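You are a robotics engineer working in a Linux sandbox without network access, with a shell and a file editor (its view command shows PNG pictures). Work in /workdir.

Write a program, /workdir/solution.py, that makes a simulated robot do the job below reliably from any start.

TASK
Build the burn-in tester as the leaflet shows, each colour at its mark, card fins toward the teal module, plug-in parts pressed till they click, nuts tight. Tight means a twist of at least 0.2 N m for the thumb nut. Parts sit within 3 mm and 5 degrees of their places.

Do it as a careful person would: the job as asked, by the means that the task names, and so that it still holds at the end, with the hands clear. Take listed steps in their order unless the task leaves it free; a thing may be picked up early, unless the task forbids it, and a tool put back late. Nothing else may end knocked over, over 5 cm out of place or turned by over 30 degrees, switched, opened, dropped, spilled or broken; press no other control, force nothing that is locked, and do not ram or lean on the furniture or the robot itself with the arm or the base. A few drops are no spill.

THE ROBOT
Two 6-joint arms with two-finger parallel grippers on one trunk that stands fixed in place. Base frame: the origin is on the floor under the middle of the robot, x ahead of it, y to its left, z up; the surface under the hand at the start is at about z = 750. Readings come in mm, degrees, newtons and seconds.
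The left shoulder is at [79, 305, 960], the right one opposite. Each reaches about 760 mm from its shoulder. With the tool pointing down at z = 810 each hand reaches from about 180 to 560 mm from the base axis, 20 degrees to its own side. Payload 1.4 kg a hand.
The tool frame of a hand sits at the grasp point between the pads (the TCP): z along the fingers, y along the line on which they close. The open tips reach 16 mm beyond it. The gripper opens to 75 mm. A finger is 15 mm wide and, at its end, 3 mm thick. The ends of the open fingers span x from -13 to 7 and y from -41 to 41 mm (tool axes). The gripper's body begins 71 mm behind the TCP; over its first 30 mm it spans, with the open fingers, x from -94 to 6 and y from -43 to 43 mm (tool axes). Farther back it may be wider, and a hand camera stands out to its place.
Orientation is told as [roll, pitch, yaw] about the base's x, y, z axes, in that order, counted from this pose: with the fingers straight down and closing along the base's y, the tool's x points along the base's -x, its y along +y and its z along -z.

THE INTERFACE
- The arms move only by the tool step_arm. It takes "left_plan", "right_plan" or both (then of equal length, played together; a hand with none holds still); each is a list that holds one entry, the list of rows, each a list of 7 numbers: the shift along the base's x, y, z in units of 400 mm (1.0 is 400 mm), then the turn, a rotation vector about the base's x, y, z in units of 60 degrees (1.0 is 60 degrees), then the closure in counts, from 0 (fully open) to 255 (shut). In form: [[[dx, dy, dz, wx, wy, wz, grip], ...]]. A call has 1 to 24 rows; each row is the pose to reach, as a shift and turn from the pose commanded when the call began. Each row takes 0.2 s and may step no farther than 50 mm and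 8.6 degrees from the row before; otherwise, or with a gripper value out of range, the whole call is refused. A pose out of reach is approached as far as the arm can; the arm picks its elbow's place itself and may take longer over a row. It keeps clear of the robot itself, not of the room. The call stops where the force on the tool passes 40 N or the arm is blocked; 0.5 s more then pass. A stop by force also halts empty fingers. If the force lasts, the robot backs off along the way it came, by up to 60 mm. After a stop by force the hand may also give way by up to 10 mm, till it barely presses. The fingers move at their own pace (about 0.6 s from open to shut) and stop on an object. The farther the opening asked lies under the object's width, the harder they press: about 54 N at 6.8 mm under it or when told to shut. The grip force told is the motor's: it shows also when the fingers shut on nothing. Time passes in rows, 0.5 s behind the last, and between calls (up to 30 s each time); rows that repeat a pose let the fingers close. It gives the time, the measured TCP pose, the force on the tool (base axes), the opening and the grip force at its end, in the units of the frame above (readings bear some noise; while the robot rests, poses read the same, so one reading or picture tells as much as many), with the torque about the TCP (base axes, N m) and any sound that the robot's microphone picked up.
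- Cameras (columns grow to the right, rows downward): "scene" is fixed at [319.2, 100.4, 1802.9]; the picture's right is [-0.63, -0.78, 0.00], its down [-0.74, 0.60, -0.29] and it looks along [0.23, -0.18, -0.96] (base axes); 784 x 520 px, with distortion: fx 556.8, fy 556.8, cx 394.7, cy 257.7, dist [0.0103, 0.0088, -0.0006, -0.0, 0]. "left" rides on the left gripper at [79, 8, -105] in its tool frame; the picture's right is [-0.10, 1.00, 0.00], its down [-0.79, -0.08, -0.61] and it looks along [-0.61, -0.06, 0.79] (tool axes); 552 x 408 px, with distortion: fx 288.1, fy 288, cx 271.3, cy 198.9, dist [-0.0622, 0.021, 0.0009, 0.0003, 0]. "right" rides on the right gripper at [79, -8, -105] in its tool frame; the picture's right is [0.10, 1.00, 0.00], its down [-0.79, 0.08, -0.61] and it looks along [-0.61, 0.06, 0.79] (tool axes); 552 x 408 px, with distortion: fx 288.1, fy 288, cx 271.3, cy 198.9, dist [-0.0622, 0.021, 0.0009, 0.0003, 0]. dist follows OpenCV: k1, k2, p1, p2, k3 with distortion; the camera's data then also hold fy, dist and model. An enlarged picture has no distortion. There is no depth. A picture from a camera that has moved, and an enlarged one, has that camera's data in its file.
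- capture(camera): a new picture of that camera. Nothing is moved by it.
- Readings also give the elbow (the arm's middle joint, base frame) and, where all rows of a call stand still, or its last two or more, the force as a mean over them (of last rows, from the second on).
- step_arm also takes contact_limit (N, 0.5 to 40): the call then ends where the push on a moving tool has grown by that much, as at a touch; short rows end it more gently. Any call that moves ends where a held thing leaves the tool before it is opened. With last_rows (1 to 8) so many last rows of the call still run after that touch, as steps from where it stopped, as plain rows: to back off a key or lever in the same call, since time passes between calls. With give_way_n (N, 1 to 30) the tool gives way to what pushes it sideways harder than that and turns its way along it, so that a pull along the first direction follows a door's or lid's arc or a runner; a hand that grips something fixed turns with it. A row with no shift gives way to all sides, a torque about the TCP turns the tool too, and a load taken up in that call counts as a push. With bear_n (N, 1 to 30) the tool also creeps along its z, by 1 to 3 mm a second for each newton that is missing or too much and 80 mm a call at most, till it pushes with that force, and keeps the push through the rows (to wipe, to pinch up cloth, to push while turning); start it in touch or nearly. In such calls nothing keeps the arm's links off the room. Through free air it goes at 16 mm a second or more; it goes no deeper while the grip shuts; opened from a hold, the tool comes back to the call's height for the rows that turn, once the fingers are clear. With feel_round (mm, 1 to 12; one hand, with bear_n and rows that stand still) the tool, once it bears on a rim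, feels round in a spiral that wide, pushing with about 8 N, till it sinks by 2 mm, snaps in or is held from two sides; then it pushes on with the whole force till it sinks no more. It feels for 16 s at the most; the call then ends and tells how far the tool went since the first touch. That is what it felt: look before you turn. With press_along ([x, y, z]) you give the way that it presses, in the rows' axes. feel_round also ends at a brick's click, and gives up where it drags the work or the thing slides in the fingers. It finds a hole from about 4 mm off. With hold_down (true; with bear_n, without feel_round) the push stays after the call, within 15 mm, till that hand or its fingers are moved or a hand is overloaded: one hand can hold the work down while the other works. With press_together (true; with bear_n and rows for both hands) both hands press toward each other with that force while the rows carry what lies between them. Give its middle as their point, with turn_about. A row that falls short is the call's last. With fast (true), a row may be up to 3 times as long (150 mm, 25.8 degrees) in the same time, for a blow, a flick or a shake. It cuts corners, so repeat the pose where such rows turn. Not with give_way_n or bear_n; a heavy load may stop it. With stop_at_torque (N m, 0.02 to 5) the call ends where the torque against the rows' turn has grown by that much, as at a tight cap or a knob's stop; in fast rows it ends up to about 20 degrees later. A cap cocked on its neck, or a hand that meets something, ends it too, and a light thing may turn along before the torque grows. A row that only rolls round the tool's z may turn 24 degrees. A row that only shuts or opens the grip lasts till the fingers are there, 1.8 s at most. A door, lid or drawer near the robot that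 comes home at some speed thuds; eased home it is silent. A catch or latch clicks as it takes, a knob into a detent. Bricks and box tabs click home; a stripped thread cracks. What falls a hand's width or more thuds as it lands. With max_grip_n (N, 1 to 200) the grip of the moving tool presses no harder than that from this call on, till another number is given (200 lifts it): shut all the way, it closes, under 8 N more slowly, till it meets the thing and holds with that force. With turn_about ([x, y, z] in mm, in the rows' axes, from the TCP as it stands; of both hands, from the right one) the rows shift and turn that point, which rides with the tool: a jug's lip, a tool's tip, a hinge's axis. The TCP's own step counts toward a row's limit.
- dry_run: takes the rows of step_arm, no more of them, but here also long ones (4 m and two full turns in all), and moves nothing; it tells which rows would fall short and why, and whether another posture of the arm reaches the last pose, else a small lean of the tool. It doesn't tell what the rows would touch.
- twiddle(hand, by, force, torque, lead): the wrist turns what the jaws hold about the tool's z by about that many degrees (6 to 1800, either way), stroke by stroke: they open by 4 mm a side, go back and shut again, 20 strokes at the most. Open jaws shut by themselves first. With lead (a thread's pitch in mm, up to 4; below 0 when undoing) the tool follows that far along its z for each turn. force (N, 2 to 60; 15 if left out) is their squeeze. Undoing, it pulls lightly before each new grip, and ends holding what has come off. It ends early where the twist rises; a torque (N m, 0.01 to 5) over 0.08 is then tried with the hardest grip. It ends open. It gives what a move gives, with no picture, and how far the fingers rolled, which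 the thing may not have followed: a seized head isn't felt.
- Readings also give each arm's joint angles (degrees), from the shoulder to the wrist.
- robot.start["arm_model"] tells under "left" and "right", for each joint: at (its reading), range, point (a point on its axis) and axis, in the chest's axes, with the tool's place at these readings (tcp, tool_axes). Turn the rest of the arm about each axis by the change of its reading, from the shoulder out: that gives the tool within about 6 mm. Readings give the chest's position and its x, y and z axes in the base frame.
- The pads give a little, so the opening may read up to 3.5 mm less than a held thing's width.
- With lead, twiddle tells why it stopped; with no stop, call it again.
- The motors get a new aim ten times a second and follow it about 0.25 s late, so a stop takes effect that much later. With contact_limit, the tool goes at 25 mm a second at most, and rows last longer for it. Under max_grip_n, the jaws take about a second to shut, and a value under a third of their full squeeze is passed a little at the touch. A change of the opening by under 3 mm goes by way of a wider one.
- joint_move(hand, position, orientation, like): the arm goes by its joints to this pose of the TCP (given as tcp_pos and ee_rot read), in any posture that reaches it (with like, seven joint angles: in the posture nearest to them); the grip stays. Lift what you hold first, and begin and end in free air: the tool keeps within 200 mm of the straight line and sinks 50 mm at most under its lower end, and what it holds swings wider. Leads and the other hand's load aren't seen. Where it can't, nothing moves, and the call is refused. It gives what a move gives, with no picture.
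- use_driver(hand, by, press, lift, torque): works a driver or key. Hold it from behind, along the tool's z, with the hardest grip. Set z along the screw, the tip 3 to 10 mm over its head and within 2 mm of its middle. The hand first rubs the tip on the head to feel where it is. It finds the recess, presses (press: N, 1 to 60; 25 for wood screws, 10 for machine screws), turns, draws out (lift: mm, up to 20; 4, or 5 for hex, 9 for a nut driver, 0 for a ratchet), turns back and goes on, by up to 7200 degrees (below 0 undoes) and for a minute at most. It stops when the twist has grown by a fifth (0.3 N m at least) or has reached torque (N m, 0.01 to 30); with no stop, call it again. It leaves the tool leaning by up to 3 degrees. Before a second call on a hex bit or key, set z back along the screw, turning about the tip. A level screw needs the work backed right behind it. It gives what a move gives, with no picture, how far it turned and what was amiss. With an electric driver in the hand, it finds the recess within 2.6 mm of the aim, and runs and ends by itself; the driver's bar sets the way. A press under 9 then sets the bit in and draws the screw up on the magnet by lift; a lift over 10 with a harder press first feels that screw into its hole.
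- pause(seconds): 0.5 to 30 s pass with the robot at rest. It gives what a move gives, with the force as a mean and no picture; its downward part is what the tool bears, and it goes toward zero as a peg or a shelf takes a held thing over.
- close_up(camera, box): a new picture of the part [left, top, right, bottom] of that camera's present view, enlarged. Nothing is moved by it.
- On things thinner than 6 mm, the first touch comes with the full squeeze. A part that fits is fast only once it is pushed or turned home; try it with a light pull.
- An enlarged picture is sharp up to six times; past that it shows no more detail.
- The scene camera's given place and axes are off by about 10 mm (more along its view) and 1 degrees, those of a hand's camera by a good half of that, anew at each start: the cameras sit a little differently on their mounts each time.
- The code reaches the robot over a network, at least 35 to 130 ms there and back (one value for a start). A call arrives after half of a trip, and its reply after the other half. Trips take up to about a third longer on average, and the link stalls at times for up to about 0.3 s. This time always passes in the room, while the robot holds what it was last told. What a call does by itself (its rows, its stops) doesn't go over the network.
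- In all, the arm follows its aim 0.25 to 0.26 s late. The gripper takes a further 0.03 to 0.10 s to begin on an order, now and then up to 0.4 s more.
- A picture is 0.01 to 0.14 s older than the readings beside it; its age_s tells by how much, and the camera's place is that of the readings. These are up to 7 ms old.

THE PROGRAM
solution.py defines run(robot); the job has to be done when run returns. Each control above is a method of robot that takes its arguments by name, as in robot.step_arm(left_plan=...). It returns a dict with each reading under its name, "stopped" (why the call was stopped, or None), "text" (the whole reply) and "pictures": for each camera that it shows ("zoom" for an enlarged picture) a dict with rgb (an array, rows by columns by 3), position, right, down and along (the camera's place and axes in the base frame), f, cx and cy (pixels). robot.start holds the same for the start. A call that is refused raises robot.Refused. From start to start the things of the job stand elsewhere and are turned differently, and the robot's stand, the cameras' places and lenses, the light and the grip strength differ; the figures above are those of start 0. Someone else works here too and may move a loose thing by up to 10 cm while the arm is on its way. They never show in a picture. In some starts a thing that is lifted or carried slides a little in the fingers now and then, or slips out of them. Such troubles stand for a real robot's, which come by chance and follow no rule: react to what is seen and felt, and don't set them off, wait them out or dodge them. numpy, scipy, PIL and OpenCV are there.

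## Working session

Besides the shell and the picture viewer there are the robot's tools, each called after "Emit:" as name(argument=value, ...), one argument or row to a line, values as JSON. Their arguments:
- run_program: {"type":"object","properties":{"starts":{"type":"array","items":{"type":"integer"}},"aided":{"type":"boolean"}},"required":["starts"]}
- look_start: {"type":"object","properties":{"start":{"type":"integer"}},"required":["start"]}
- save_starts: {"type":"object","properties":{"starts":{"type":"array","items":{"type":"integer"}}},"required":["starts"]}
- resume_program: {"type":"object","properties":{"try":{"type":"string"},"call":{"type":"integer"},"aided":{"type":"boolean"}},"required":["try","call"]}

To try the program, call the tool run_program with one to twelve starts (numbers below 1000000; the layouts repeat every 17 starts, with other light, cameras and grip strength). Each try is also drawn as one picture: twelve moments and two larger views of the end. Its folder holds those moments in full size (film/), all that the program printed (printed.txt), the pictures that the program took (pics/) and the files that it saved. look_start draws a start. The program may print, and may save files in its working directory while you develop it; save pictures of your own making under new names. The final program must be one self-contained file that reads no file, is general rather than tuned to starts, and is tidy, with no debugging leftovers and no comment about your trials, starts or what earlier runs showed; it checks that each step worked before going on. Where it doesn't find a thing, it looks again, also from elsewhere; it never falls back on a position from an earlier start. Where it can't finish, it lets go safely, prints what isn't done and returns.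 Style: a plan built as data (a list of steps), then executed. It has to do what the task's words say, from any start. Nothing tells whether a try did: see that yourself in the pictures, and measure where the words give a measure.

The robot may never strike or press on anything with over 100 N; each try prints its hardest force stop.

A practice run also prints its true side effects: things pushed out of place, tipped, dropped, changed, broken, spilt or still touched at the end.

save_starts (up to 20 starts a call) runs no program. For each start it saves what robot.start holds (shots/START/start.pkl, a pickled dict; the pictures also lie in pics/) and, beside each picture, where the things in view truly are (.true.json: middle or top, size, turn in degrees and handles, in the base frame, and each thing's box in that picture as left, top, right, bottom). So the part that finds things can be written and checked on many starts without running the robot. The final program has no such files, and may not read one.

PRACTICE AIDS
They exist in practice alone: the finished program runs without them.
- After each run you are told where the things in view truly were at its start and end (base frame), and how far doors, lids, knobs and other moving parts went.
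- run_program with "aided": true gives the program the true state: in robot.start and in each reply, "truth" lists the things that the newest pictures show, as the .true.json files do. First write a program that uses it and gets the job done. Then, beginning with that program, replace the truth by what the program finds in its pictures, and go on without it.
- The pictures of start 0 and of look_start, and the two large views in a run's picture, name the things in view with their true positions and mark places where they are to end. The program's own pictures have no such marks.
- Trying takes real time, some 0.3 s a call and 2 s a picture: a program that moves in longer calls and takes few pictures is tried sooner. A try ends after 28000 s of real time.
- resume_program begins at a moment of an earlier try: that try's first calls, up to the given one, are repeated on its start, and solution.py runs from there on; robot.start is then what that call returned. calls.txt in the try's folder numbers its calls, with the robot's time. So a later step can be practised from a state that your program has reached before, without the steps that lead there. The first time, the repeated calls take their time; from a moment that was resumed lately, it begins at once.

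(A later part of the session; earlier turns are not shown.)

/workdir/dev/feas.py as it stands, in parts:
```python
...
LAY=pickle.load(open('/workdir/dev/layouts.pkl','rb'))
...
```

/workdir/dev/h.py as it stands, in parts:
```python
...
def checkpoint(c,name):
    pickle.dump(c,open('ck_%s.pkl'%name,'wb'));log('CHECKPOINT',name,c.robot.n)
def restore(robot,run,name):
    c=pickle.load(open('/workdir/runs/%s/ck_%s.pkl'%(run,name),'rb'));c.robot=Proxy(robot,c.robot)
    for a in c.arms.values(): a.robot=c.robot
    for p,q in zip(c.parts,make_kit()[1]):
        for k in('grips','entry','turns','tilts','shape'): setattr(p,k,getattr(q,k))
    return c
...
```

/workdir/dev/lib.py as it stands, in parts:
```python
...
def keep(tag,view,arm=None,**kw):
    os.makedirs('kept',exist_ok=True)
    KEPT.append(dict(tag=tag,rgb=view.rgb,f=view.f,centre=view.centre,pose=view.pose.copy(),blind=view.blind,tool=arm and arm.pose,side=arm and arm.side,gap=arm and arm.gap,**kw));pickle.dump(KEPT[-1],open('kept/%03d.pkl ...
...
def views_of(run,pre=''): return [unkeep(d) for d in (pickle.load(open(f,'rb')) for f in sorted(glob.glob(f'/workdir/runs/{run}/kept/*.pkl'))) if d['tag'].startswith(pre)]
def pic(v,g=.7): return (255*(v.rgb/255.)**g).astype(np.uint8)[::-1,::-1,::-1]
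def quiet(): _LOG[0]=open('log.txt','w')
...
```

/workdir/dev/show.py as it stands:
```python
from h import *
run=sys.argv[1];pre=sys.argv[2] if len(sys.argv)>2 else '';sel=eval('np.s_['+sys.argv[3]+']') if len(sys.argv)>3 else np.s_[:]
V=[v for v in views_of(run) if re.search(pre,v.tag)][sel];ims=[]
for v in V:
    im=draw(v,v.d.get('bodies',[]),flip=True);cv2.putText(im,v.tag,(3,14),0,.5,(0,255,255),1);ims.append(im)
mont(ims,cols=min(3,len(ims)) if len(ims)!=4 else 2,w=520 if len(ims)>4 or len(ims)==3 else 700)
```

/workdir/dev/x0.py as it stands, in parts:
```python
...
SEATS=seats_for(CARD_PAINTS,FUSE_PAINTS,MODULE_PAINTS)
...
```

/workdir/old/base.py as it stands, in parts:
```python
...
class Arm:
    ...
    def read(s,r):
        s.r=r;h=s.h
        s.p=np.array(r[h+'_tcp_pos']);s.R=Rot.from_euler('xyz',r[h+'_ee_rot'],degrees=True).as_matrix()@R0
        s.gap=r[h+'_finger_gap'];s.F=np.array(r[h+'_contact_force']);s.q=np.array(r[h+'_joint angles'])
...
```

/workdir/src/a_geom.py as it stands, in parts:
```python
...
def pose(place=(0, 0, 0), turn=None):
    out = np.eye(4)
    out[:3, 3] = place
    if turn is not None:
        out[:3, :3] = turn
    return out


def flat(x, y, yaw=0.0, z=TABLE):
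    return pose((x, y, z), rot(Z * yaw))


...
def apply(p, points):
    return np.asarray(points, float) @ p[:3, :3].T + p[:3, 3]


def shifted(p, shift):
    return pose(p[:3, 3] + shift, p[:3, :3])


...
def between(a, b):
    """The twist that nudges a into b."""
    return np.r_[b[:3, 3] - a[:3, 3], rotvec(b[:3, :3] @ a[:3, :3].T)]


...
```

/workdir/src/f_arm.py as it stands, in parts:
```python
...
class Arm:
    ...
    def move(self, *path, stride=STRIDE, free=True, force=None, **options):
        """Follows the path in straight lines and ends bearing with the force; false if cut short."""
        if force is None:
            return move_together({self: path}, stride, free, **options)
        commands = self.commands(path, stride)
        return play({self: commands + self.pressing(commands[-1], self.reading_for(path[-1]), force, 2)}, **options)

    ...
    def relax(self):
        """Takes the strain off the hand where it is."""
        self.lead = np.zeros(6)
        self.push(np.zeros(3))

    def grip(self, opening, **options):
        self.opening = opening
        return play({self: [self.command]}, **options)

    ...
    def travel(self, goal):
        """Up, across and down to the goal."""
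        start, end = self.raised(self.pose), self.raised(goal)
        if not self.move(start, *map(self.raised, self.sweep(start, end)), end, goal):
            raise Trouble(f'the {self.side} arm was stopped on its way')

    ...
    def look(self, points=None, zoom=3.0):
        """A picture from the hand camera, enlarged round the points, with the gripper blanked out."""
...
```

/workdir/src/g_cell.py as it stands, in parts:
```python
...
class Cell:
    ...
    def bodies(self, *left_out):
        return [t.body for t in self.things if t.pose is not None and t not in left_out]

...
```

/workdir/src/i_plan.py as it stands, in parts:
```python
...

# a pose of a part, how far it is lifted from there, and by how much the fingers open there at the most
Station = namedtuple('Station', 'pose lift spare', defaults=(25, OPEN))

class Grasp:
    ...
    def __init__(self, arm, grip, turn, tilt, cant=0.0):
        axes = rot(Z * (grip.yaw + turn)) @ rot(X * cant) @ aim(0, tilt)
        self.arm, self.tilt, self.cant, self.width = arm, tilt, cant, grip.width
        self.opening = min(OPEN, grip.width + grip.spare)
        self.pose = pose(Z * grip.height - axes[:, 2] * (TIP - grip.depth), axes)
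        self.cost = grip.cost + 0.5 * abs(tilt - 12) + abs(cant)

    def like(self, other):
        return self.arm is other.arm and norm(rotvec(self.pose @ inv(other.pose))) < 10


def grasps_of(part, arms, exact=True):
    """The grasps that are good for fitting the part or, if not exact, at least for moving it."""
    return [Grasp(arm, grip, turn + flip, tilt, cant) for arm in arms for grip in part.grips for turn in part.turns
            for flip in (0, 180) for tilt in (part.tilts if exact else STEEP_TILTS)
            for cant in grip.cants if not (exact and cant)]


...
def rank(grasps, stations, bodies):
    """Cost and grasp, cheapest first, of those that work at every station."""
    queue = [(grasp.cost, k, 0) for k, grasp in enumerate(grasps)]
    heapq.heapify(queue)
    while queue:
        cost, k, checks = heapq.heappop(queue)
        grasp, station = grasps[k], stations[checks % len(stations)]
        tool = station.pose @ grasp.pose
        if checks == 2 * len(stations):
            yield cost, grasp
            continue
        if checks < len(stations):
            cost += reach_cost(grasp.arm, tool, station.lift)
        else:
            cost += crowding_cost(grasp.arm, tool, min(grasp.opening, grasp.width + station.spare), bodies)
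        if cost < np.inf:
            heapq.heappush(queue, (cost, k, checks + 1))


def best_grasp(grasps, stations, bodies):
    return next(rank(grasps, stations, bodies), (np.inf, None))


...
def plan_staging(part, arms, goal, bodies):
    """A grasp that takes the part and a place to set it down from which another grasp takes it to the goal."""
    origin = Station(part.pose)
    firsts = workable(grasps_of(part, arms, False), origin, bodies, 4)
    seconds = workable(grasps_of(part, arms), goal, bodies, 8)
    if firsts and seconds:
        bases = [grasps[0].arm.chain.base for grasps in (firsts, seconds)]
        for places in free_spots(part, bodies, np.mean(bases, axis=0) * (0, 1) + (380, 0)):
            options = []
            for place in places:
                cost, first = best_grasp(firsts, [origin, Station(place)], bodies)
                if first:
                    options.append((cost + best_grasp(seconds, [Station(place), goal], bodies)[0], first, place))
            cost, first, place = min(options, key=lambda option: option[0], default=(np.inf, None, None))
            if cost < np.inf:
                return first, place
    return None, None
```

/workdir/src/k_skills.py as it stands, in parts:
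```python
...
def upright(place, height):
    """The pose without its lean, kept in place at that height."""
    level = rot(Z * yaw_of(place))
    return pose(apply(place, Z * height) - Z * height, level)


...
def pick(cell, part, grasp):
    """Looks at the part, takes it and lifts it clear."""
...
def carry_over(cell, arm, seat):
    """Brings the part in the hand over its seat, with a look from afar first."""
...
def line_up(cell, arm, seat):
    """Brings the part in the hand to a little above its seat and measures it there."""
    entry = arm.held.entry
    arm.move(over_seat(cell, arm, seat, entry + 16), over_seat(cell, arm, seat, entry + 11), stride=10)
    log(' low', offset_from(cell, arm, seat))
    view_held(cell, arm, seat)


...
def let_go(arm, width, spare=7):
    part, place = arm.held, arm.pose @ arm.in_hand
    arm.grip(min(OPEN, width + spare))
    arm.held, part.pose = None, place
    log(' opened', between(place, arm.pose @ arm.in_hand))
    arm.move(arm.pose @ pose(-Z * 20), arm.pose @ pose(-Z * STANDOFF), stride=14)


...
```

```bash
cd /workdir; python - <<'E'
s=open('src/i_plan.py').read()
a=s.index('        axes = rot(Z * (grip.yaw');b=s.index('    def like')
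s=s[:a]+'''        self.arm, self.tilt, self.cant, self.width = arm, tilt, cant, grip.width
        self.opening = min(OPEN, grip.width + grip.spare)
        self.pose, self.level = (pose(Z * grip.height) @ pose(turn=rot(Z * (grip.yaw + turn)) @ rot(X * slope) @ aim(0, tilt))
                                 @ pose(Z * (grip.depth - TIP)) for slope in (cant, 0))
        self.cost = grip.cost + 0.5 * abs(tilt - 12) + abs(cant)

'''+s[b:]
s=s.replace('''# a pose of a part, how far it is lifted from there, and by how much the fingers open there at the most
Station = namedtuple('Station', 'pose lift spare', defaults=(25, OPEN))''','''# a pose of a part, how far it is lifted from there, by how much the fingers open there at the most,
# and whether the closing line is levelled for it
Station = namedtuple('Station', 'pose lift spare level', defaults=(25, OPEN, False))''')
s=s.replace("tool = station.pose @ grasp.pose\n","tool = station.pose @ (grasp.level if station.level else grasp.pose)\n")
s=s.replace("[origin, Station(place)]","[origin, Station(shifted(place, Z * 3), level=True)]")
open('src/i_plan.py','w').write(s)
s=open('src/k_skills.py').read()
s+='''

def set_down(cell, grasp, place):
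    """Puts the part in the hand on the table."""
    arm, part, goal = grasp.arm, grasp.arm.held, place @ grasp.level
    arm.travel(shifted(goal, Z * 25))
    arm.move(shifted(goal, Z * 8), shifted(goal, Z * 1), stride=5, free=False, force=-2 * Z)
    log(' set down', between(goal, arm.pose), arm.force, arm.gap)
    arm.relax()
    let_go(arm, grasp.width, grasp.opening - grasp.width)
    part.pose = upright(part.pose, part.grips[0].height)
    part.pose[2, 3] = TABLE
'''
open('src/k_skills.py','w').write(s)
E
cat > solution.py <<'E'
import sys;sys.path.insert(0,'/workdir/dev')
from x0 import *
from feas import LAY
def stage(c,p,goal):
    g,pl=plan_staging(p,list(c.arms.values()),goal,c.bodies(p));log('== stage',p.name,g.arm.side,g.tilt,g.cant,between(flat(0,0),pl))
    pick(c,p,g);keep('lifted',g.arm.look(apply(g.arm.pose,CUBE*40)),g.arm,bodies=[(p.shape,g.arm.pose@g.arm.in_hand)]);set_down(c,g,pl)
def run(robot):
    quiet();c=restore(robot,'015_start0','15');A=list(c.arms.values());a=c.arms['right']
    N=[p for p in c.parts if p.kind=='nut']
    for p,n in zip(N,LAY[0]['nuts']): p.pose=flat(*n)
    bar=c.parts[-1];seat=SEATS[16][2];goal=Station(c.chassis.pose@seat,45,7)
    stage(c,bar,goal)
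    stage(c,N[0],Station(c.chassis.pose@SEATS[18][2],35,7))
    g=best_grasp(grasps_of(bar,A),[Station(bar.pose),goal],c.bodies(bar))[1];log('== bar',g.arm.side,g.tilt)
    pick(c,bar,g);carry_over(c,g.arm,seat);line_up(c,g.arm,seat);checkpoint(c,'bar')
E
```

```text
(no output)
```

Emit:
resume_program(
  try="015_start0",
  call=467,
  aided=true,
)

```text
start 0: the program ran to its end; ended at 719 s after 50 calls; force stops 0; side effects: br bar is still touched; picture: runs/016_start0/film.png
truly, at the start (base frame, mm): retaining bar middle [696.0, -336.0, 766.0], turned -83.0 degrees; fan cartridge middle [590.0, 283.0, 784.0], turned -56.0 degrees; fan cartridge middle [643.0, 203.0, 784.0], turned -56.0 degrees; plug-in relay middle [554.0, -280.0, 767.0], turned -127.0 degrees; plug-in relay middle [562.0, -387.0, 767.0], turned -125.0 degrees; power module middle [614.0, -304.0, 763.0], turned -98.0 degrees; network module middle [619.0, -240.0, 763.0], turned -76.0 degrees; red computer card middle [474.0, 170.0, 786.0], turned -90.0 degrees; yellow computer card middle [473.0, 106.0, 786.0], turned -90.0 degrees; green computer card middle [474.0, 234.0, 786.0], turned -90.0 degrees; white computer card middle [473.0, 138.0, 786.0], turned -90.0 degrees; orange computer card middle [474.0, 202.0, 786.0], turned -90.0 degrees; purple blade fuse middle [479.0, -288.0, 764.0], turned -109.0 degrees; orange blade fuse middle [491.0, -254.0, 764.0], turned -109.0 degrees; orange blade fuse middle [467.0, -322.0, 764.0], turned -109.0 degrees; purple blade fuse middle [444.0, -391.0, 764.0], turned -109.0 degrees
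truly, at the end (base frame, mm): retaining bar middle [426.0, -46.0, 864.0], turned -91.0 degrees; fan cartridge middle [485.0, -82.0, 793.0], turned -91.0 degrees; fan cartridge middle [487.0, -11.0, 793.0], turned -91.0 degrees; plug-in relay middle [475.0, 59.0, 780.0], turned -91.0 degrees; plug-in relay middle [471.0, -152.0, 780.0], turned -91.0 degrees; power module middle [371.0, 61.0, 776.0], turned -91.0 degrees; network module middle [367.0, -151.0, 776.0], turned -91.0 degrees; red computer card middle [428.0, 6.0, 798.0], turned -91.0 degrees; yellow computer card middle [427.0, -20.0, 797.0], turned -91.0 degrees; green computer card middle [427.0, -46.0, 797.0], turned -91.0 degrees; white computer card middle [427.0, -72.0, 797.0], turned -91.0 degrees; orange computer card middle [426.0, -98.0, 797.0], turned -91.0 degrees; purple blade fuse middle [358.0, 5.0, 777.0], turned -92.0 degrees; orange blade fuse middle [357.0, -19.0, 775.0], turned -91.0 degrees; orange blade fuse middle [357.0, -44.0, 774.0], turned -91.0 degrees; purple blade fuse middle [356.0, -71.0, 773.0], turned -91.0 degrees
```

```bash
cd /workdir; cut -c1-140 runs/016_start0/log.txt; cd dev; python show.py 016_start0 .
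```

```text
 414 == stage retaining bar right 0 -26 [380.0 -310.0 0.0 0.0 0.0 165.0]
 418 inspect retaining bar right 0.83 210 [-7.1 -2.5 0.8 0.2 -0.3 -0.2]
 420  near [-2.0 -0.1 -0.4 0.1 0.1 -0.2]
 421  at [1.7 0.4 1.5 0.0 -0.3 -0.1]
 424  gripped [-0.0 0.1 1.3 -0.1 0.3 -0.3] 22.40
 439  set down [-0.2 0.1 4.5 0.1 0.5 -0.2] [-5.0 0.4 7.1] 22.40
 441  opened [-0.0 0.2 -0.1 -0.0 -0.0 0.0]
 444 == stage thumb nut right 51 0 [320.0 -280.0 0.0 0.0 0.0 75.0]
 449 inspect thumb nut right 0.62 69 [-3.5 -4.1 1.8 -0.1 -0.9 0.0]
 451  near [-0.4 -1.7 -0.6 0.2 0.1 -0.0]
 451  at [1.4 -0.4 2.3 0.2 -0.2 0.0]
 454  gripped [0.3 -0.4 1.1 -0.1 -0.2 -0.1] 23.40
 465  set down [-2.6 3.0 2.1 0.5 1.1 -0.3] [-0.8 -1.7 3.5] 23.40
 467  opened [-1.0 -0.1 0.4 0.1 0.3 -0.0]
 468 == bar right 12
 474 inspect retaining bar right 0.95 246 [-1.3 -2.2 -0.5 -0.6 0.1 0.0]
 475  near [0.4 -0.8 0.6 -0.0 -0.1 0.2]
 476  at [0.5 0.2 1.5 0.0 -0.0 0.2]
 478  gripped [0.6 -0.2 1.6 0.2 0.1 -0.1] 21.30
 488  in hand 0.90 149 [-1.0 0.0 -0.7 0.0 -0.8 0.1]
 489 right chassis 0.81 257 [-1.6 1.6 0.4 -0.0 0.2 0.1] 4.16
 491  low [-0.0 0.0 29.9 -0.0 0.1 -0.1]
 492  in hand 0.91 143 [0.1 -0.0 -0.3 0.0 0.2 -0.0]
 493 right chassis 0.76 224 [-0.4 -0.2 -0.8 0.2 -0.1 -0.1] 2.13
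 493 CHECKPOINT bar 517
```

View /workdir/pics/m.png

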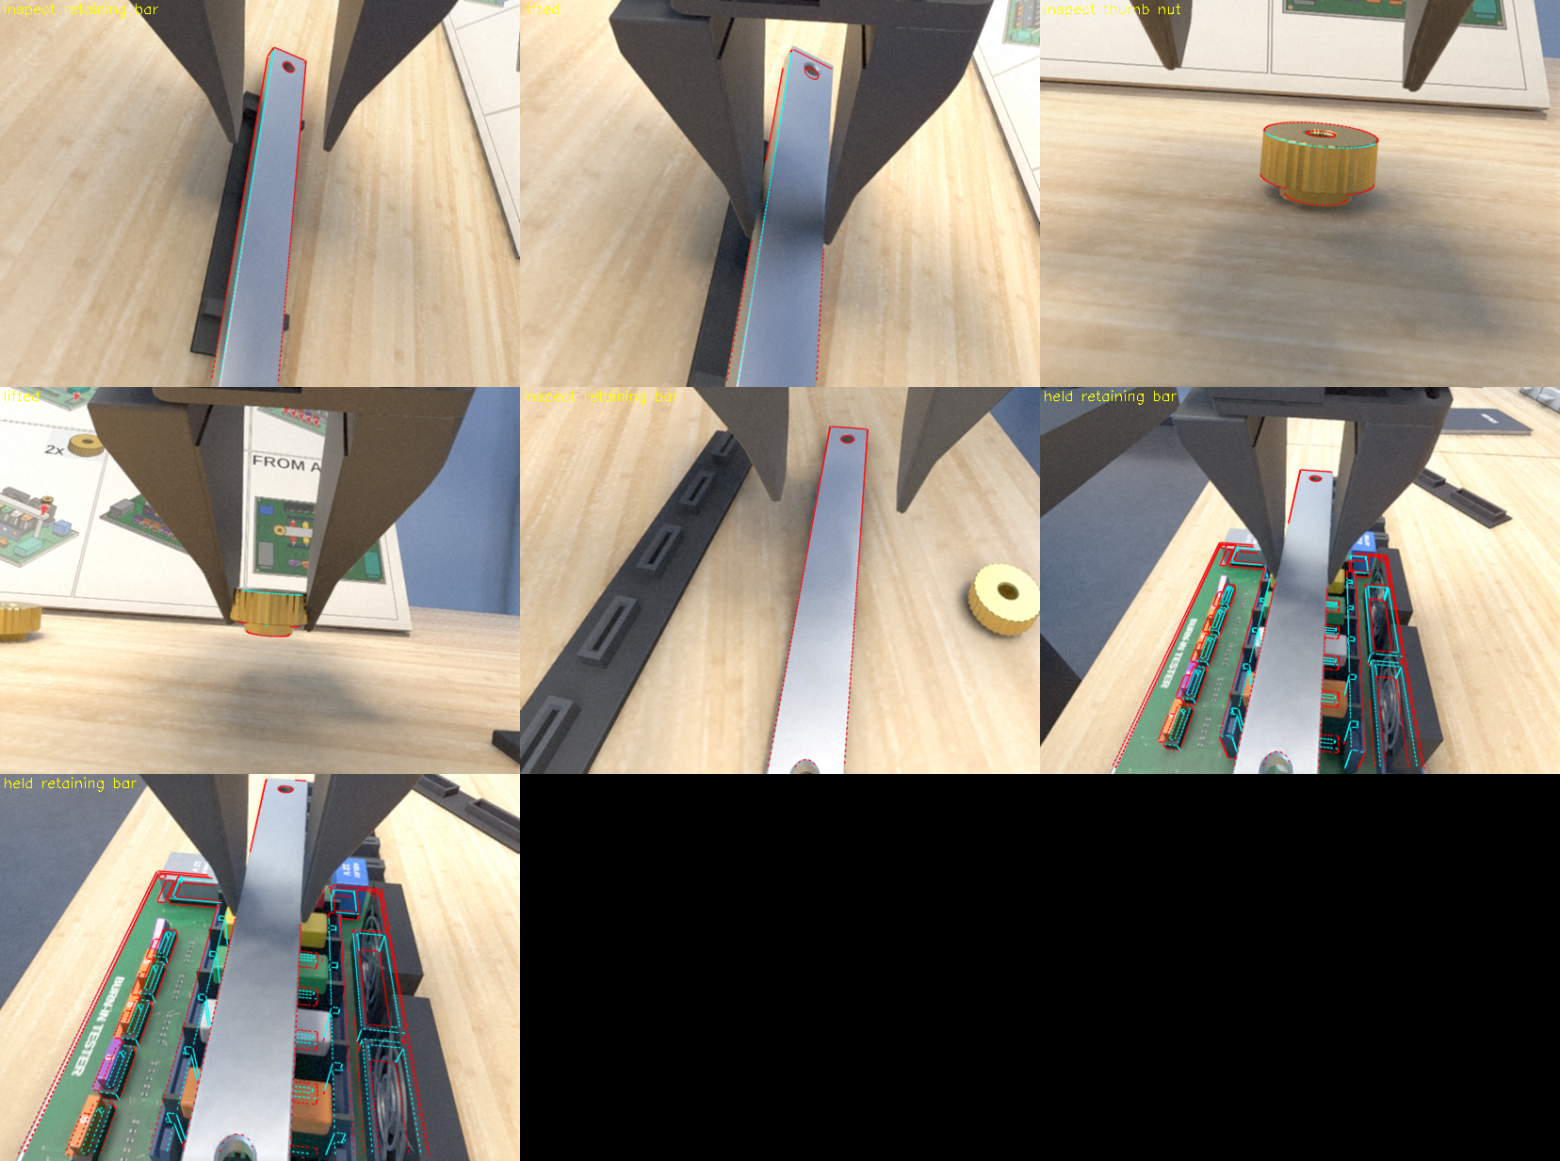

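```bash
cd /workdir/dev; python - <<'E'
from h import *
V=views_of('016_start0');v=V[-1];im=pic(v)[80:408,60:260];W=views_of('015_start0','seated');w=W[-1]
ims=[cv2.resize(im,None,fx=2.4,fy=2.4,interpolation=cv2.INTER_CUBIC)]+[pic(w)]
f=sorted(glob.glob('/workdir/runs/016_start0/film/*'));print(f[-4:])
H=ims[0].shape[0];b=cv2.resize(ims[1],(int(552*H/408),H));cv2.imwrite('/workdir/pics/m.png',np.hstack([ims[0],b]))
E
head -8 ../runs/016_start0/trace.txt | cut -c1-260; grep -c . ../runs/016_start0/trace.txt; grep -E "heard|stop" ../runs/016_start0/trace.txt | cut -c1-300
```

```text
['/workdir/runs/016_start0/film/08_546s.png', '/workdir/runs/016_start0/film/09_605s.png', '/workdir/runs/016_start0/film/10_671s.png', '/workdir/runs/016_start0/film/11_719s.png']
468 step_arm {'right_plan': '19 rows to [318.4, -240.7, -24.3, -13.0, -27.0, 4.6, 149.6]'} -> t633.5 [672.0, -342.6, 831.1] [-28.4, -1.4, 94.9] F[-11.3, -0.4, 0.4] T[0.0, 0.06, -0.05] g31.4/0.1 
469 close_up {'camera': 'right', 'box': [101, 0, 469, 272]} -> 
470 step_arm {'right_plan': '3 rows to [7.6, 1.9, -19.5, 0.5, -0.6, -0.1, 149.6]'} -> t634.9 [679.0, -341.7, 809.1] [-28.9, -1.4, 94.9] F[-7.4, 0.2, 0.2] T[-0.03, -0.02, 0.0] g31.4/0.1 
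471 step_arm {'right_plan': '2 rows to [1.8, 0.8, -10.8, 0.1, 0.7, -0.2, 149.6]'} -> t635.9 [680.5, -341.6, 798.5] [-28.5, -1.6, 94.6] F[-7.5, -0.1, 1.2] T[-0.03, 0.0, 0.04] g31.4/0.0 
472 step_arm {'right_plan': '3 rows to [9.7, 2.3, -17.7, -0.3, -0.0, 0.3, 149.6]'} -> t637.1 [692.9, -340.1, 782.5] [-28.9, -1.5, 94.7] F[-7.3, 0.2, 0.2] T[0.01, -0.03, -0.01] g31.4/0.1 
473 step_arm {'right_plan': '2 rows to [-1.6, -1.7, 3.3, -0.1, -0.1, 0.2, 149.6]'} -> t638.1 [690.9, -342.0, 785.3] [-28.9, -1.4, 95.1] F[-8.2, 0.6, 1.8] T[-0.02, 0.11, -0.02] g31.4/0.1 
474 step_arm {'right_plan': '1 rows to [-0.4, 1.7, -4.6, 0.0, 0.5, -0.5, 149.6]'} -> t639.0 [691.0, -340.4, 782.1] [-28.7, -1.4, 94.8] F[-3.1, -0.5, 1.0] T[0.05, -0.01, 0.06] g31.4/0.2 
475 step_arm {'right_plan': '1 rows to [0.0, 0.0, 0.0, 0.0, 0.0, 0.0, 255.0]'} -> t640.0 [691.2, -340.3, 782.2] [-28.3, -1.4, 94.5] F[-5.1, -0.9, 0.3] T[-0.03, -0.01, 0.03] g22.4/54.2 
50
```

View /workdir/pics/m.png

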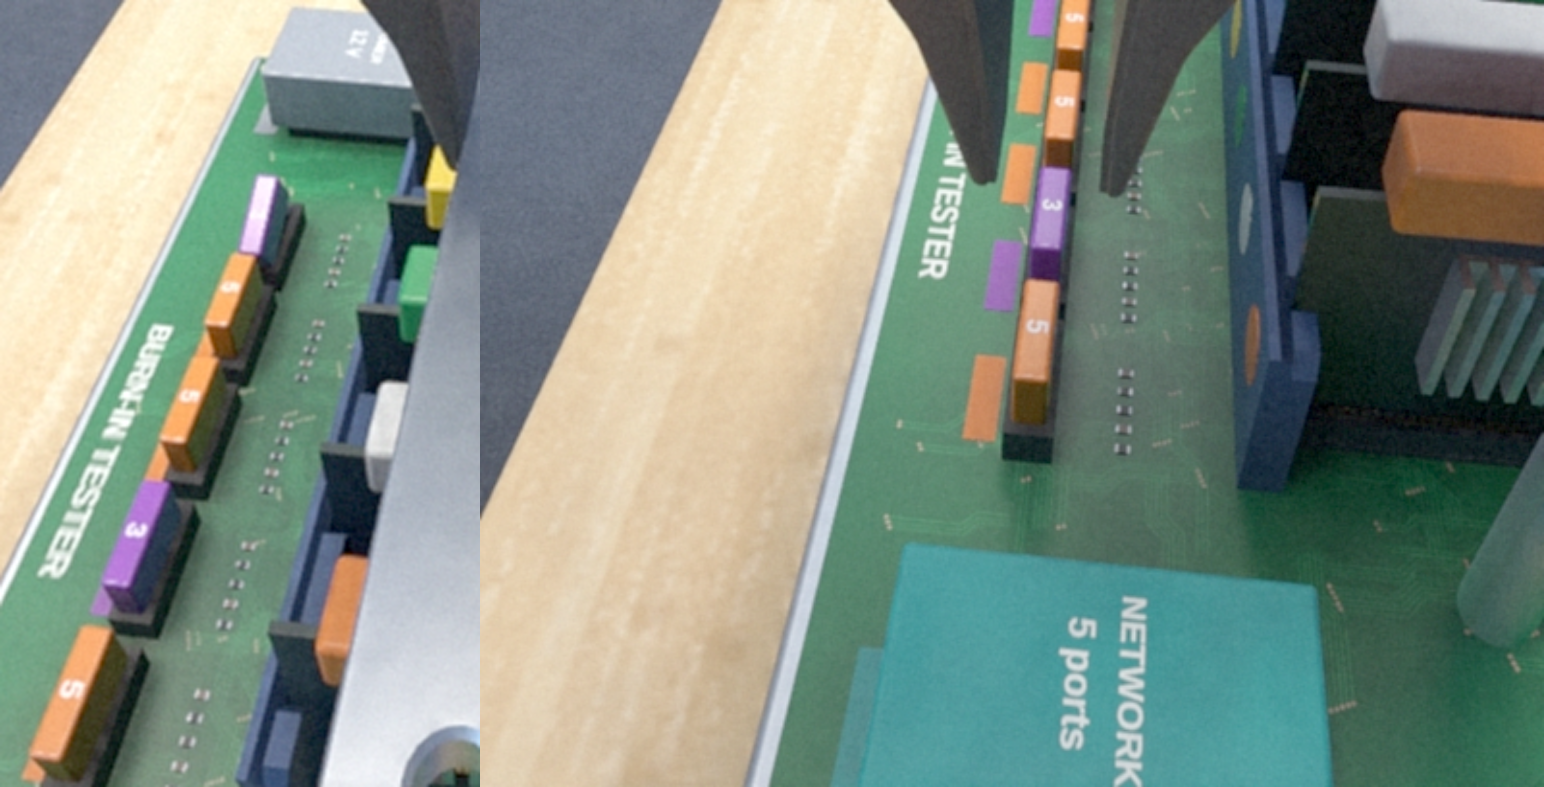

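```bash
cd /workdir; cat > solution.py <<'E'
import sys;sys.path.insert(0,'/workdir/dev')
from x0 import *
def tr(c,tag):
    r=c.robot.capture(camera='right');log(tag,[(t['name'][:8],t['centre'],t['yaw'],t['tilt']) for t in r['truth'] if 'fuse' in t['name'] or 'red' in t['name']])
def run(robot):
    quiet();c=restore(robot,'016_start0','bar');a=c.arms['right']
    log([t for t in robot.start['truth'] if 'fuse' in t['name']][:1])
    for k in range(4):
        tr(c,k);keep('fuses',a.look(apply(c.chassis.pose,CUBE*(10,60,10)+(-58,0,25)),3),a);c.robot.pause(seconds=30)
    tr(c,9)
E
```

```text
(no output)
```

Emit:
resume_program(
  try="016_start0",
  call=517,
  aided=true,
)

```text
start 0: the program ran to its end; ended at 842 s after 13 calls; force stops 0; side effects: br bar is still touched; picture: runs/017_start0/film.png
truly, at the start (base frame, mm): retaining bar middle [696.0, -336.0, 766.0], turned -83.0 degrees; fan cartridge middle [590.0, 283.0, 784.0], turned -56.0 degrees; fan cartridge middle [643.0, 203.0, 784.0], turned -56.0 degrees; plug-in relay middle [554.0, -280.0, 767.0], turned -127.0 degrees; plug-in relay middle [562.0, -387.0, 767.0], turned -125.0 degrees; power module middle [614.0, -304.0, 763.0], turned -98.0 degrees; network module middle [619.0, -240.0, 763.0], turned -76.0 degrees; red computer card middle [474.0, 170.0, 786.0], turned -90.0 degrees; yellow computer card middle [473.0, 106.0, 786.0], turned -90.0 degrees; green computer card middle [474.0, 234.0, 786.0], turned -90.0 degrees; white computer card middle [473.0, 138.0, 786.0], turned -90.0 degrees; orange computer card middle [474.0, 202.0, 786.0], turned -90.0 degrees; purple blade fuse middle [479.0, -288.0, 764.0], turned -109.0 degrees; orange blade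 fuse middle [491.0, -254.0, 764.0], turned -109.0 degrees; orange blade fuse middle [467.0, -322.0, 764.0], turned -109.0 degrees; purple blade fuse middle [444.0, -391.0, 764.0], turned -109.0 degrees
truly, at the end (base frame, mm): retaining bar middle [425.0, -46.0, 861.0], turned -91.0 degrees; fan cartridge middle [485.0, -82.0, 793.0], turned -91.0 degrees; fan cartridge middle [487.0, -11.0, 793.0], turned -91.0 degrees; plug-in relay middle [475.0, 59.0, 780.0], turned -91.0 degrees; power module middle [371.0, 61.0, 776.0], turned -91.0 degrees; network module middle [367.0, -151.0, 776.0], turned -91.0 degrees; red computer card middle [428.0, 6.0, 798.0], turned -91.0 degrees; yellow computer card middle [427.0, -20.0, 797.0], turned -91.0 degrees; green computer card middle [427.0, -46.0, 797.0], turned -91.0 degrees; white computer card middle [427.0, -72.0, 797.0], turned -91.0 degrees; orange computer card middle [426.0, -98.0, 797.0], turned -91.0 degrees; purple blade fuse middle [358.0, 5.0, 777.0], turned -92.0 degrees; orange blade fuse middle [357.0, -19.0, 775.0], turned -91.0 degrees; orange blade fuse middle [357.0, -44.0, 774.0], turned -91.0 degrees; purple blade fuse middle [356.0, -71.0, 773.0], turned -91.0 degrees; orange blade fuse middle [356.0, -96.0, 773.0], turned -92.0 degrees
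```

```bash
cd /workdir; cut -c1-420 runs/017_start0/log.txt; cut -c1-160 runs/017_start0/trace.txt | grep pause; grep -A14 "==  11" runs/015_start0/log.txt | cut -c1-120;  grep -A17 "==  11" runs/015_start0/log.txt | tail -3; grep -n "snap" runs/015_start0/trace.txt | cut -c1-330 | tail -6; cd dev; python show.py 017_start0 . ::3
```

```text
  82 [{'name': 'purple blade fuse', 'centre': [358.0, 5.0, 777.0], 'size': [19.0, 5.0, 19.0], 'yaw': -92.0, 'tilt': 25, 'foot_top_z': [765.0, 790.0]}]
  83 0 [('red comp', [428.0, 6.0, 798.0], -91.0, 1), ('purple b', [358.0, 5.0, 777.0], -92.0, 25), ('orange b', [357.0, -19.0, 775.0], -91.0, 0), ('orange b', [357.0, -44.0, 774.0], -91.0, 0), ('purple b', [356.0, -71.0, 773.0], -91.0, 0), ('orange b', [356.0, -96.0, 773.0], -92.0, 0)]
 106 1 [('red comp', [428.0, 6.0, 798.0], -91.0, 1), ('purple b', [358.0, 5.0, 777.0], -92.0, 25), ('orange b', [357.0, -19.0, 775.0], -91.0, 0), ('orange b', [357.0, -44.0, 774.0], -91.0, 0), ('purple b', [356.0, -71.0, 773.0], -91.0, 0), ('orange b', [356.0, -96.0, 773.0], -92.0, 0)]
 127 2 [('red comp', [428.0, 6.0, 798.0], -91.0, 1), ('purple b', [358.0, 5.0, 777.0], -92.0, 25), ('orange b', [357.0, -19.0, 775.0], -91.0, 0), ('orange b', [357.0, -44.0, 774.0], -91.0, 0), ('purple b', [356.0, -71.0, 773.0], -91.0, 0), ('orange b', [356.0, -96.0, 773.0], -92.0, 0)]
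 150 3 [('red comp', [428.0, 6.0, 798.0], -91.0, 1), ('purple b', [358.0, 5.0, 777.0], -92.0, 25), ('orange b', [357.0, -19.0, 775.0], -91.0, 0), ('orange b', [357.0, -44.0, 774.0], -91.0, 0), ('purple b', [356.0, -71.0, 773.0], -91.0, 0), ('orange b', [356.0, -96.0, 773.0], -92.0, 0)]
 172 9 [('red comp', [428.0, 6.0, 798.0], -91.0, 1), ('purple b', [358.0, 5.0, 777.0], -92.0, 25), ('orange b', [357.0, -19.0, 775.0], -91.0, 0), ('orange b', [357.0, -44.0, 774.0], -91.0, 0), ('purple b', [356.0, -71.0, 773.0], -91.0, 0), ('orange b', [356.0, -96.0, 773.0], -92.0, 0)]
520 pause {'seconds': 30} -> t749.6 [422.4, -42.2, 877.5] [-0.7, -13.4, 86.2] F[-1.0, -0.6, -0.5] T[0.0, 0.02, 0.03] g21.3/54.0 
523 pause {'seconds': 30} -> t780.4 [422.4, -42.3, 876.9] [-0.6, -13.4, 86.2] F[-1.0, -0.4, -0.8] T[0.01, 0.04, 0.02] g21.3/54.4 
526 pause {'seconds': 30} -> t811.2 [422.3, -42.4, 876.5] [-0.6, -13.3, 86.2] F[-0.8, 0.1, -1.0] T[0.0, 0.02, 0.04] g21.3/53.8 
529 pause {'seconds': 30} -> t842.0 [422.3, -42.4, 876.2] [-0.5, -13.3, 86.2] F[-0.2, -1.0, -1.1] T[0.04, 0.04, 0.04] g21.3/54.3 
 373 ==  11 purple fuse right 5.10 12
 381 inspect purple fuse right 0.73 51 [-9.4 -0.3 0.6 0.1 0.7 -0.4]
 383  near [-0.8 0.5 -0.4 0.0 0.1 -0.1]
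 383  at [0.7 -1.1 -0.4 0.1 -0.0 -0.0]
 384  gripped [0.7 -1.0 -0.1 0.0 -0.1 0.0] 4.40
 390  in hand 1.00 23 [-0.1 -0.1 -0.3 -0.1 0.0 -0.0]
 390 right chassis 0.76 301 [-1.6 1.9 -1.1 0.2 0.5 -0.1] 4.61
 394  low [-0.7 -0.6 18.2 -0.3 0.2 -0.1]
 395  in hand 0.78 29 [0.3 0.1 -0.5 0.5 0.0 0.1]
 397 right chassis 0.65 321 [-0.6 0.8 -0.3 0.1 -0.1 0.1] 2.19
 408  settled [0.0 0.0 0.0] [-0.4 0.8 11.0 0.1 -0.2 0.3]
 410  down [-0.4 1.1 6.0 0.2 -0.0 -0.2] [0.6 0.7 2.6] 4
 412  press [-1.0 0.3 4.1 -0.1 0.2 -0.3] [2.4 2.5 7.0] 0
 414  press [-2.0 -1.2 -1.4 -0.5 0.6 -0.2] [0.9 1.3 11.1] 1
 415  unloaded [-0.2 -0.5 1.1 -0.3 0.2 -0.3] [-4.3 -3.9 -2.3]
 416  opened [-0.5 -0.7 0.0 -0.1 0.1 0.0]
 419 right chassis 0.71 333 [0.8 -0.4 -0.1 0.2 0.1 -0.1] 0.87
 419  SEATED purple fuse 1.00 [-0.7 0.6 -0.1 0.0 0.2 -1.1]
176:341 step_arm {'left_plan': '3 rows to [-11.6, 10.6, -18.7, 2.7, 2.9, -0.1, 255.0]'} -> t460.9 [420.4, 1.6, 832.6] [-3.9, -13.2, 2.6] F[1.7, -2.2, 9.4] T[0.07, -0.04, -0.08] g11.0/54.5 heard: snap
202:367 step_arm {'right_plan': '3 rows to [-10.6, -11.4, -15.0, -2.5, 2.3, -0.0, 255.0]'} -> t500.3 [350.9, 12.7, 791.6] [0.0, -14.2, 86.1] F[0.9, 1.3, 11.1] T[-0.02, 0.02, -0.01] g4.4/54.0 heard: snap
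227:392 step_arm {'right_plan': '3 rows to [-10.6, -10.6, -13.9, -2.3, 2.3, -0.0, 255.0]'} -> t533.0 [351.3, -10.7, 790.8] [-0.1, -14.2, 86.9] F[2.9, 3.4, 11.7] T[-0.02, 0.04, -0.02] g4.4/54.5 heard: snap
248:413 step_arm {'right_plan': '3 rows to [-10.9, -9.7, -12.6, -2.1, 2.3, -0.0, 255.0]'} -> t561.9 [351.2, -40.6, 790.1] [0.3, -14.3, 86.0] F[-1.3, -1.0, 11.7] T[0.02, -0.01, -0.05] g4.4/54.2 heard: snap
273:438 step_arm {'right_plan': '3 rows to [-11.2, -8.9, -11.5, -1.9, 2.4, -0.0, 255.0]'} -> t593.1 [350.2, -66.9, 790.9] [-0.4, -14.2, 86.4] F[0.2, -0.1, 10.7] T[-0.07, 0.0, 0.04] g4.4/54.2 heard: snap
298:463 step_arm {'right_plan': '3 rows to [-11.2, -8.0, -10.7, -1.7, 2.4, -0.0, 255.0]'} -> t624.5 [350.5, -92.6, 790.9] [-0.6, -14.1, 86.2] F[1.5, -0.3, 12.7] T[-0.04, 0.03, 0.05] g4.4/53.9 heard: snap
```

View /workdir/pics/m.png

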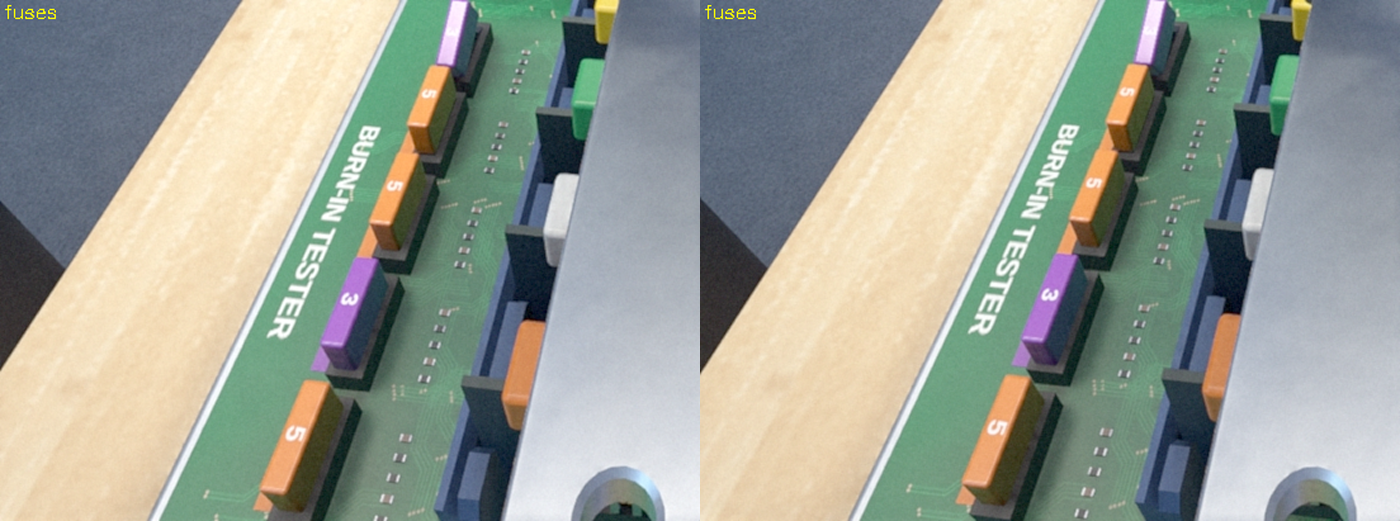

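```bash
cd /workdir; cat > solution.py <<'E'
import sys;sys.path.insert(0,'/workdir/dev')
from x0 import *
def run(robot):
    r=robot.capture(camera='right');print([(t['name'][:8],t['centre'],t['tilt']) for t in r['truth'] if 'fuse' in t['name'] or 'red' in t['name']])
E
sed -n 18,50p runs/016_start0/trace.txt | grep step_arm | sed -E 's/step_arm \{.right_plan.: .//; s/\x27\} ->//' | cut -c1-175
```

```text
485 24 rows to [302.2, 106.0, -1.1, -49.9, -36.7, 95.5, 120.4] t669.1 [699.8, -204.1, 831.4] [4.5, -52.9, -4.8] F[1.6, 0.2, 1.4] T[-0.01, 0.13, -0.02] g39.5/0.0 
486 1 rows to [-0.3, 0.1, -28.9, 0.0, 0.0, -0.0, 120.4] t670.0 [699.2, -203.5, 803.0] [4.5, -52.8, -4.8] F[1.6, 0.4, 1.2] T[0.03, 0.1, 0.01] g39.5/0.1 
488 2 rows to [17.3, -7.8, -9.8, 0.4, -0.1, 0.2, 120.4] t671.4 [715.3, -209.4, 793.9] [4.8, -53.0, -4.9] F[-7.5, -1.0, 1.3] T[-0.01, -0.03, -0.02] g39.5/0.1 
489 2 rows to [7.7, -0.5, -7.3, 0.0, 0.0, -0.0, 120.4] t672.5 [722.7, -211.9, 785.5] [5.2, -52.8, -5.3] F[-15.5, -1.6, 2.6] T[0.02, -0.1, -0.06] g39.5/0.1 
490 3 rows to [15.8, 0.1, -12.3, -0.3, -0.1, -0.2, 120.4] t673.7 [740.1, -210.6, 775.8] [5.1, -53.1, -5.2] F[5.5, 0.8, -0.9] T[0.02, 0.04, -0.03] g39.5/0.1 
491 2 rows to [-4.3, 2.6, 1.2, -0.2, 0.1, 0.1, 120.4] t674.7 [735.5, -209.9, 775.4] [4.9, -53.0, -5.0] F[-6.0, -0.3, 1.4] T[0.01, -0.01, -0.03] g39.5/0.0 
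492 1 rows to [3.4, -1.6, -2.2, -0.0, 0.0, -0.2, 120.4] t675.5 [738.7, -210.5, 775.0] [4.8, -53.1, -5.0] F[-6.9, -0.8, 1.4] T[0.04, -0.08, -0.04] g39.5/0.1 
493 1 rows to [0.0, 0.0, 0.0, 0.0, 0.0, 0.0, 255.0] t676.6 [739.0, -210.6, 774.6] [4.7, -53.2, -5.0] F[-5.7, -0.3, 0.9] T[0.04, -0.01, -0.02] g23.4/54.1 
494 4 rows to [2.4, -0.4, 36.3, 0.0, -0.8, -0.1, 255.0] t678.0 [736.7, -211.9, 792.9] [4.1, -52.2, -4.7] F[2.4, 0.4, -1.8] T[0.0, -0.04, 0.03] g23.4/54.0 
496 24 rows to [-416.9, -76.6, 14.0, -3.9, -0.3, 74.4, 255.0] t683.6 [323.9, -290.7, 820.4] [-1.5, -51.3, 74.3] F[-1.5, 2.4, 1.1] T[-0.04, 0.08, -0.02] g23.4/53.8 
497 1 rows to [-0.4, 0.2, -32.5, -0.0, 0.0, -0.0, 255.0] t684.4 [323.3, -290.4, 785.4] [-1.4, -51.3, 74.2] F[-3.3, 2.0, 1.9] T[-0.01, 0.1, -0.01] g23.4/54.5 
498 7 rows to [-2.6, 0.1, -24.9, -0.8, 1.2, 0.2, 255.0] t686.4 [321.9, -286.5, 767.1] [0.8, -51.5, 72.3] F[-0.8, -1.7, 3.5] T[-0.1, -0.07, -0.02] g23.4/53.6 
499 3 rows to [2.4, 2.9, 6.3, 1.1, -0.1, -0.4, 255.0] t687.6 [322.8, -284.2, 767.7] [1.1, -51.6, 72.1] F[1.4, -2.4, -1.5] T[0.04, 0.02, 0.01] g23.4/53.5 
500 1 rows to [0.0, 0.0, 0.0, 0.0, 0.0, 0.0, 120.4] t688.6 [321.9, -284.3, 768.0] [1.6, -51.6, 71.7] F[-1.4, -0.4, 0.4] T[0.01, -0.02, 0.01] g39.3/0.1 
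501 5 rows to [-9.7, -43.5, 35.6, -0.8, 0.2, -0.1, 120.4] t690.2 [312.4, -326.4, 803.9] [1.9, -51.2, 71.3] F[-0.7, 1.7, -0.3] T[0.02, 0.01, -0.07] g39.3/0.0 
502 24 rows to [55.4, 23.0, 82.8, -12.4, 70.5, -105.7, 125.8] t695.8 [369.6, -307.0, 887.7] [3.5, 9.9, -47.5] F[6.6, -3.1, 0.4] T[0.04, 0.02, 0.1] g38.0/0.1 
503 13 rows to [24.8, 9.8, -69.4, -20.9, -3.1, -59.9, 125.8] t699.0 [392.5, -296.2, 820.5] [2.3, -10.4, -108.1] F[0.0, -0.9, 2.0] T[0.02, 0.07, 0.03] g38.0/0.1 
505 3 rows to [-1.6, -9.2, -24.9, 0.1, -0.0, 0.1, 125.8] t700.4 [393.0, -305.1, 795.4] [2.2, -10.4, -108.2] F[0.0, 0.4, 1.6] T[0.01, 0.02, 0.02] g38.0/0.0 
506 2 rows to [-0.9, -1.1, -9.6, 0.0, -0.2, 0.1, 125.8] t701.4 [392.4, -306.6, 786.5] [2.6, -10.3, -107.9] F[0.3, 0.5, 2.2] T[-0.01, 0.06, -0.04] g38.0/0.0 
507 3 rows to [-1.5, -3.7, -19.9, -0.0, 0.1, -0.1, 125.8] t702.6 [391.4, -309.7, 767.8] [2.5, -10.3, -107.9] F[-1.6, 1.4, 5.0] T[-0.01, 0.16, -0.09] g38.0/0.1 
508 2 rows to [0.2, 0.8, 3.1, -0.1, -0.0, -0.2, 125.8] t703.6 [390.9, -309.3, 768.2] [2.6, -10.4, -108.0] F[1.9, 0.4, -0.1] T[0.04, -0.01, 0.03] g38.0/0.0 
509 1 rows to [0.1, -0.5, -2.5, 0.2, 0.0, -0.0, 125.8] t704.5 [390.6, -309.1, 767.7] [2.3, -10.4, -108.0] F[-5.6, 0.3, 2.7] T[0.01, -0.03, 0.03] g38.0/0.2 
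510 1 rows to [0.0, 0.0, 0.0, 0.0, 0.0, 0.0, 255.0] t705.5 [391.5, -310.1, 767.9] [2.3, -10.2, -108.1] F[-1.1, 0.4, 0.7] T[0.01, 0.08, -0.03] g21.3/53.8 
511 4 rows to [4.3, -1.0, 34.1, 0.1, -0.7, -0.1, 255.0] t706.9 [391.1, -310.2, 795.3] [2.0, -10.3, -108.1] F[0.0, 0.4, -1.9] T[-0.01, -0.01, -0.01] g21.3/54.5 
512 24 rows to [39.8, 186.0, 101.2, 2.8, 0.8, 145.9, 255.0] t712.5 [433.7, -126.7, 898.8] [4.0, -8.1, 37.0] F[0.1, -0.7, -0.3] T[-0.1, 0.0, -0.06] g21.3/54.3 
513 13 rows to [-10.0, 67.8, -6.5, 3.6, -7.9, 48.2, 255.0] t715.7 [423.9, -59.1, 888.8] [-0.6, -14.4, 86.3] F[2.3, 1.5, -0.6] T[0.03, 0.01, -0.02] g21.3/53.4 
515 2 rows to [-0.5, 15.7, 1.9, -1.5, 0.2, -0.4, 255.0] t717.3 [423.1, -41.9, 895.3] [-0.9, -13.5, 86.7] F[-3.3, -3.6, -2.3] T[0.06, 0.0, 0.02] g21.3/53.8 
516 3 rows to [-0.3, -0.9, -18.2, 0.1, 0.2, -0.2, 255.0] t718.6 [423.1, -42.1, 879.3] [-0.8, -13.6, 86.4] F[0.3, 1.0, 0.0] T[-0.01, 0.04, 0.05] g21.3/53.9 
```

Emit:
resume_program(
  try="015_start0",
  call=467,
  aided=true,
)

```text
start 0: the program ran to its end; ended at 628 s after 1 calls; force stops 0; side effects: none; picture: runs/018_start0/film.png
truly, at the start (base frame, mm): retaining bar middle [696.0, -336.0, 766.0], turned -83.0 degrees; fan cartridge middle [590.0, 283.0, 784.0], turned -56.0 degrees; fan cartridge middle [643.0, 203.0, 784.0], turned -56.0 degrees; plug-in relay middle [554.0, -280.0, 767.0], turned -127.0 degrees; plug-in relay middle [562.0, -387.0, 767.0], turned -125.0 degrees; power module middle [614.0, -304.0, 763.0], turned -98.0 degrees; network module middle [619.0, -240.0, 763.0], turned -76.0 degrees; red computer card middle [474.0, 170.0, 786.0], turned -90.0 degrees; yellow computer card middle [473.0, 106.0, 786.0], turned -90.0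 degrees; green computer card middle [474.0, 234.0, 786.0], turned -90.0 degrees; white computer card middle [473.0, 138.0, 786.0], turned -90.0 degrees; orange computer card middle [474.0, 202.0, 786.0], turned -90.0 degrees; purple blade fuse middle [479.0, -288.0, 764.0], turned -109.0 degrees; orange blade fuse middle [491.0, -254.0, 764.0], turned -109.0 degrees; orange blade fuse middle [467.0, -322.0, 764.0], turned -109.0 degrees; purple blade fuse middle [444.0, -391.0, 764.0], turned -109.0 degrees
truly, at the end (base frame, mm): retaining bar middle [696.0, -336.0, 766.0], turned -83.0 degrees; fan cartridge middle [485.0, -82.0, 793.0], turned -91.0 degrees; fan cartridge middle [487.0, -11.0, 793.0], turned -91.0 degrees; plug-in relay middle [475.0, 59.0, 780.0], turned -91.0 degrees; plug-in relay middle [471.0, -152.0, 780.0], turned -91.0 degrees; power module middle [371.0, 61.0, 776.0], turned -91.0 degrees; network module middle [367.0, -151.0, 776.0], turned -91.0 degrees; red computer card middle [428.0, 6.0, 798.0], turned -91.0 degrees; yellow computer card middle [427.0, -20.0, 797.0], turned -91.0 degrees; green computer card middle [427.0, -46.0, 797.0], turned -91.0 degrees; white computer card middle [427.0, -72.0, 797.0], turned -91.0 degrees; orange computer card middle [426.0, -98.0, 797.0], turned -91.0 degrees; purple blade fuse middle [358.0, 5.0, 777.0], turned -92.0 degrees; orange blade fuse middle [357.0, -19.0, 775.0], turned -91.0 degrees; orange blade fuse middle [357.0, -44.0, 774.0], turned -91.0 degrees; purple blade fuse middle [356.0, -71.0, 773.0], turned -91.0 degrees
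[('red comp', [428.0, 6.0, 798.0], 1), ('purple b', [358.0, 5.0, 777.0], 25), ('orange b', [357.0, -19.0, 775.0], 0), ('orange b', [357.0, -44.0, 774.0], 0), ('purple b', [356.0, -71.0, 773.0], 0)]
```

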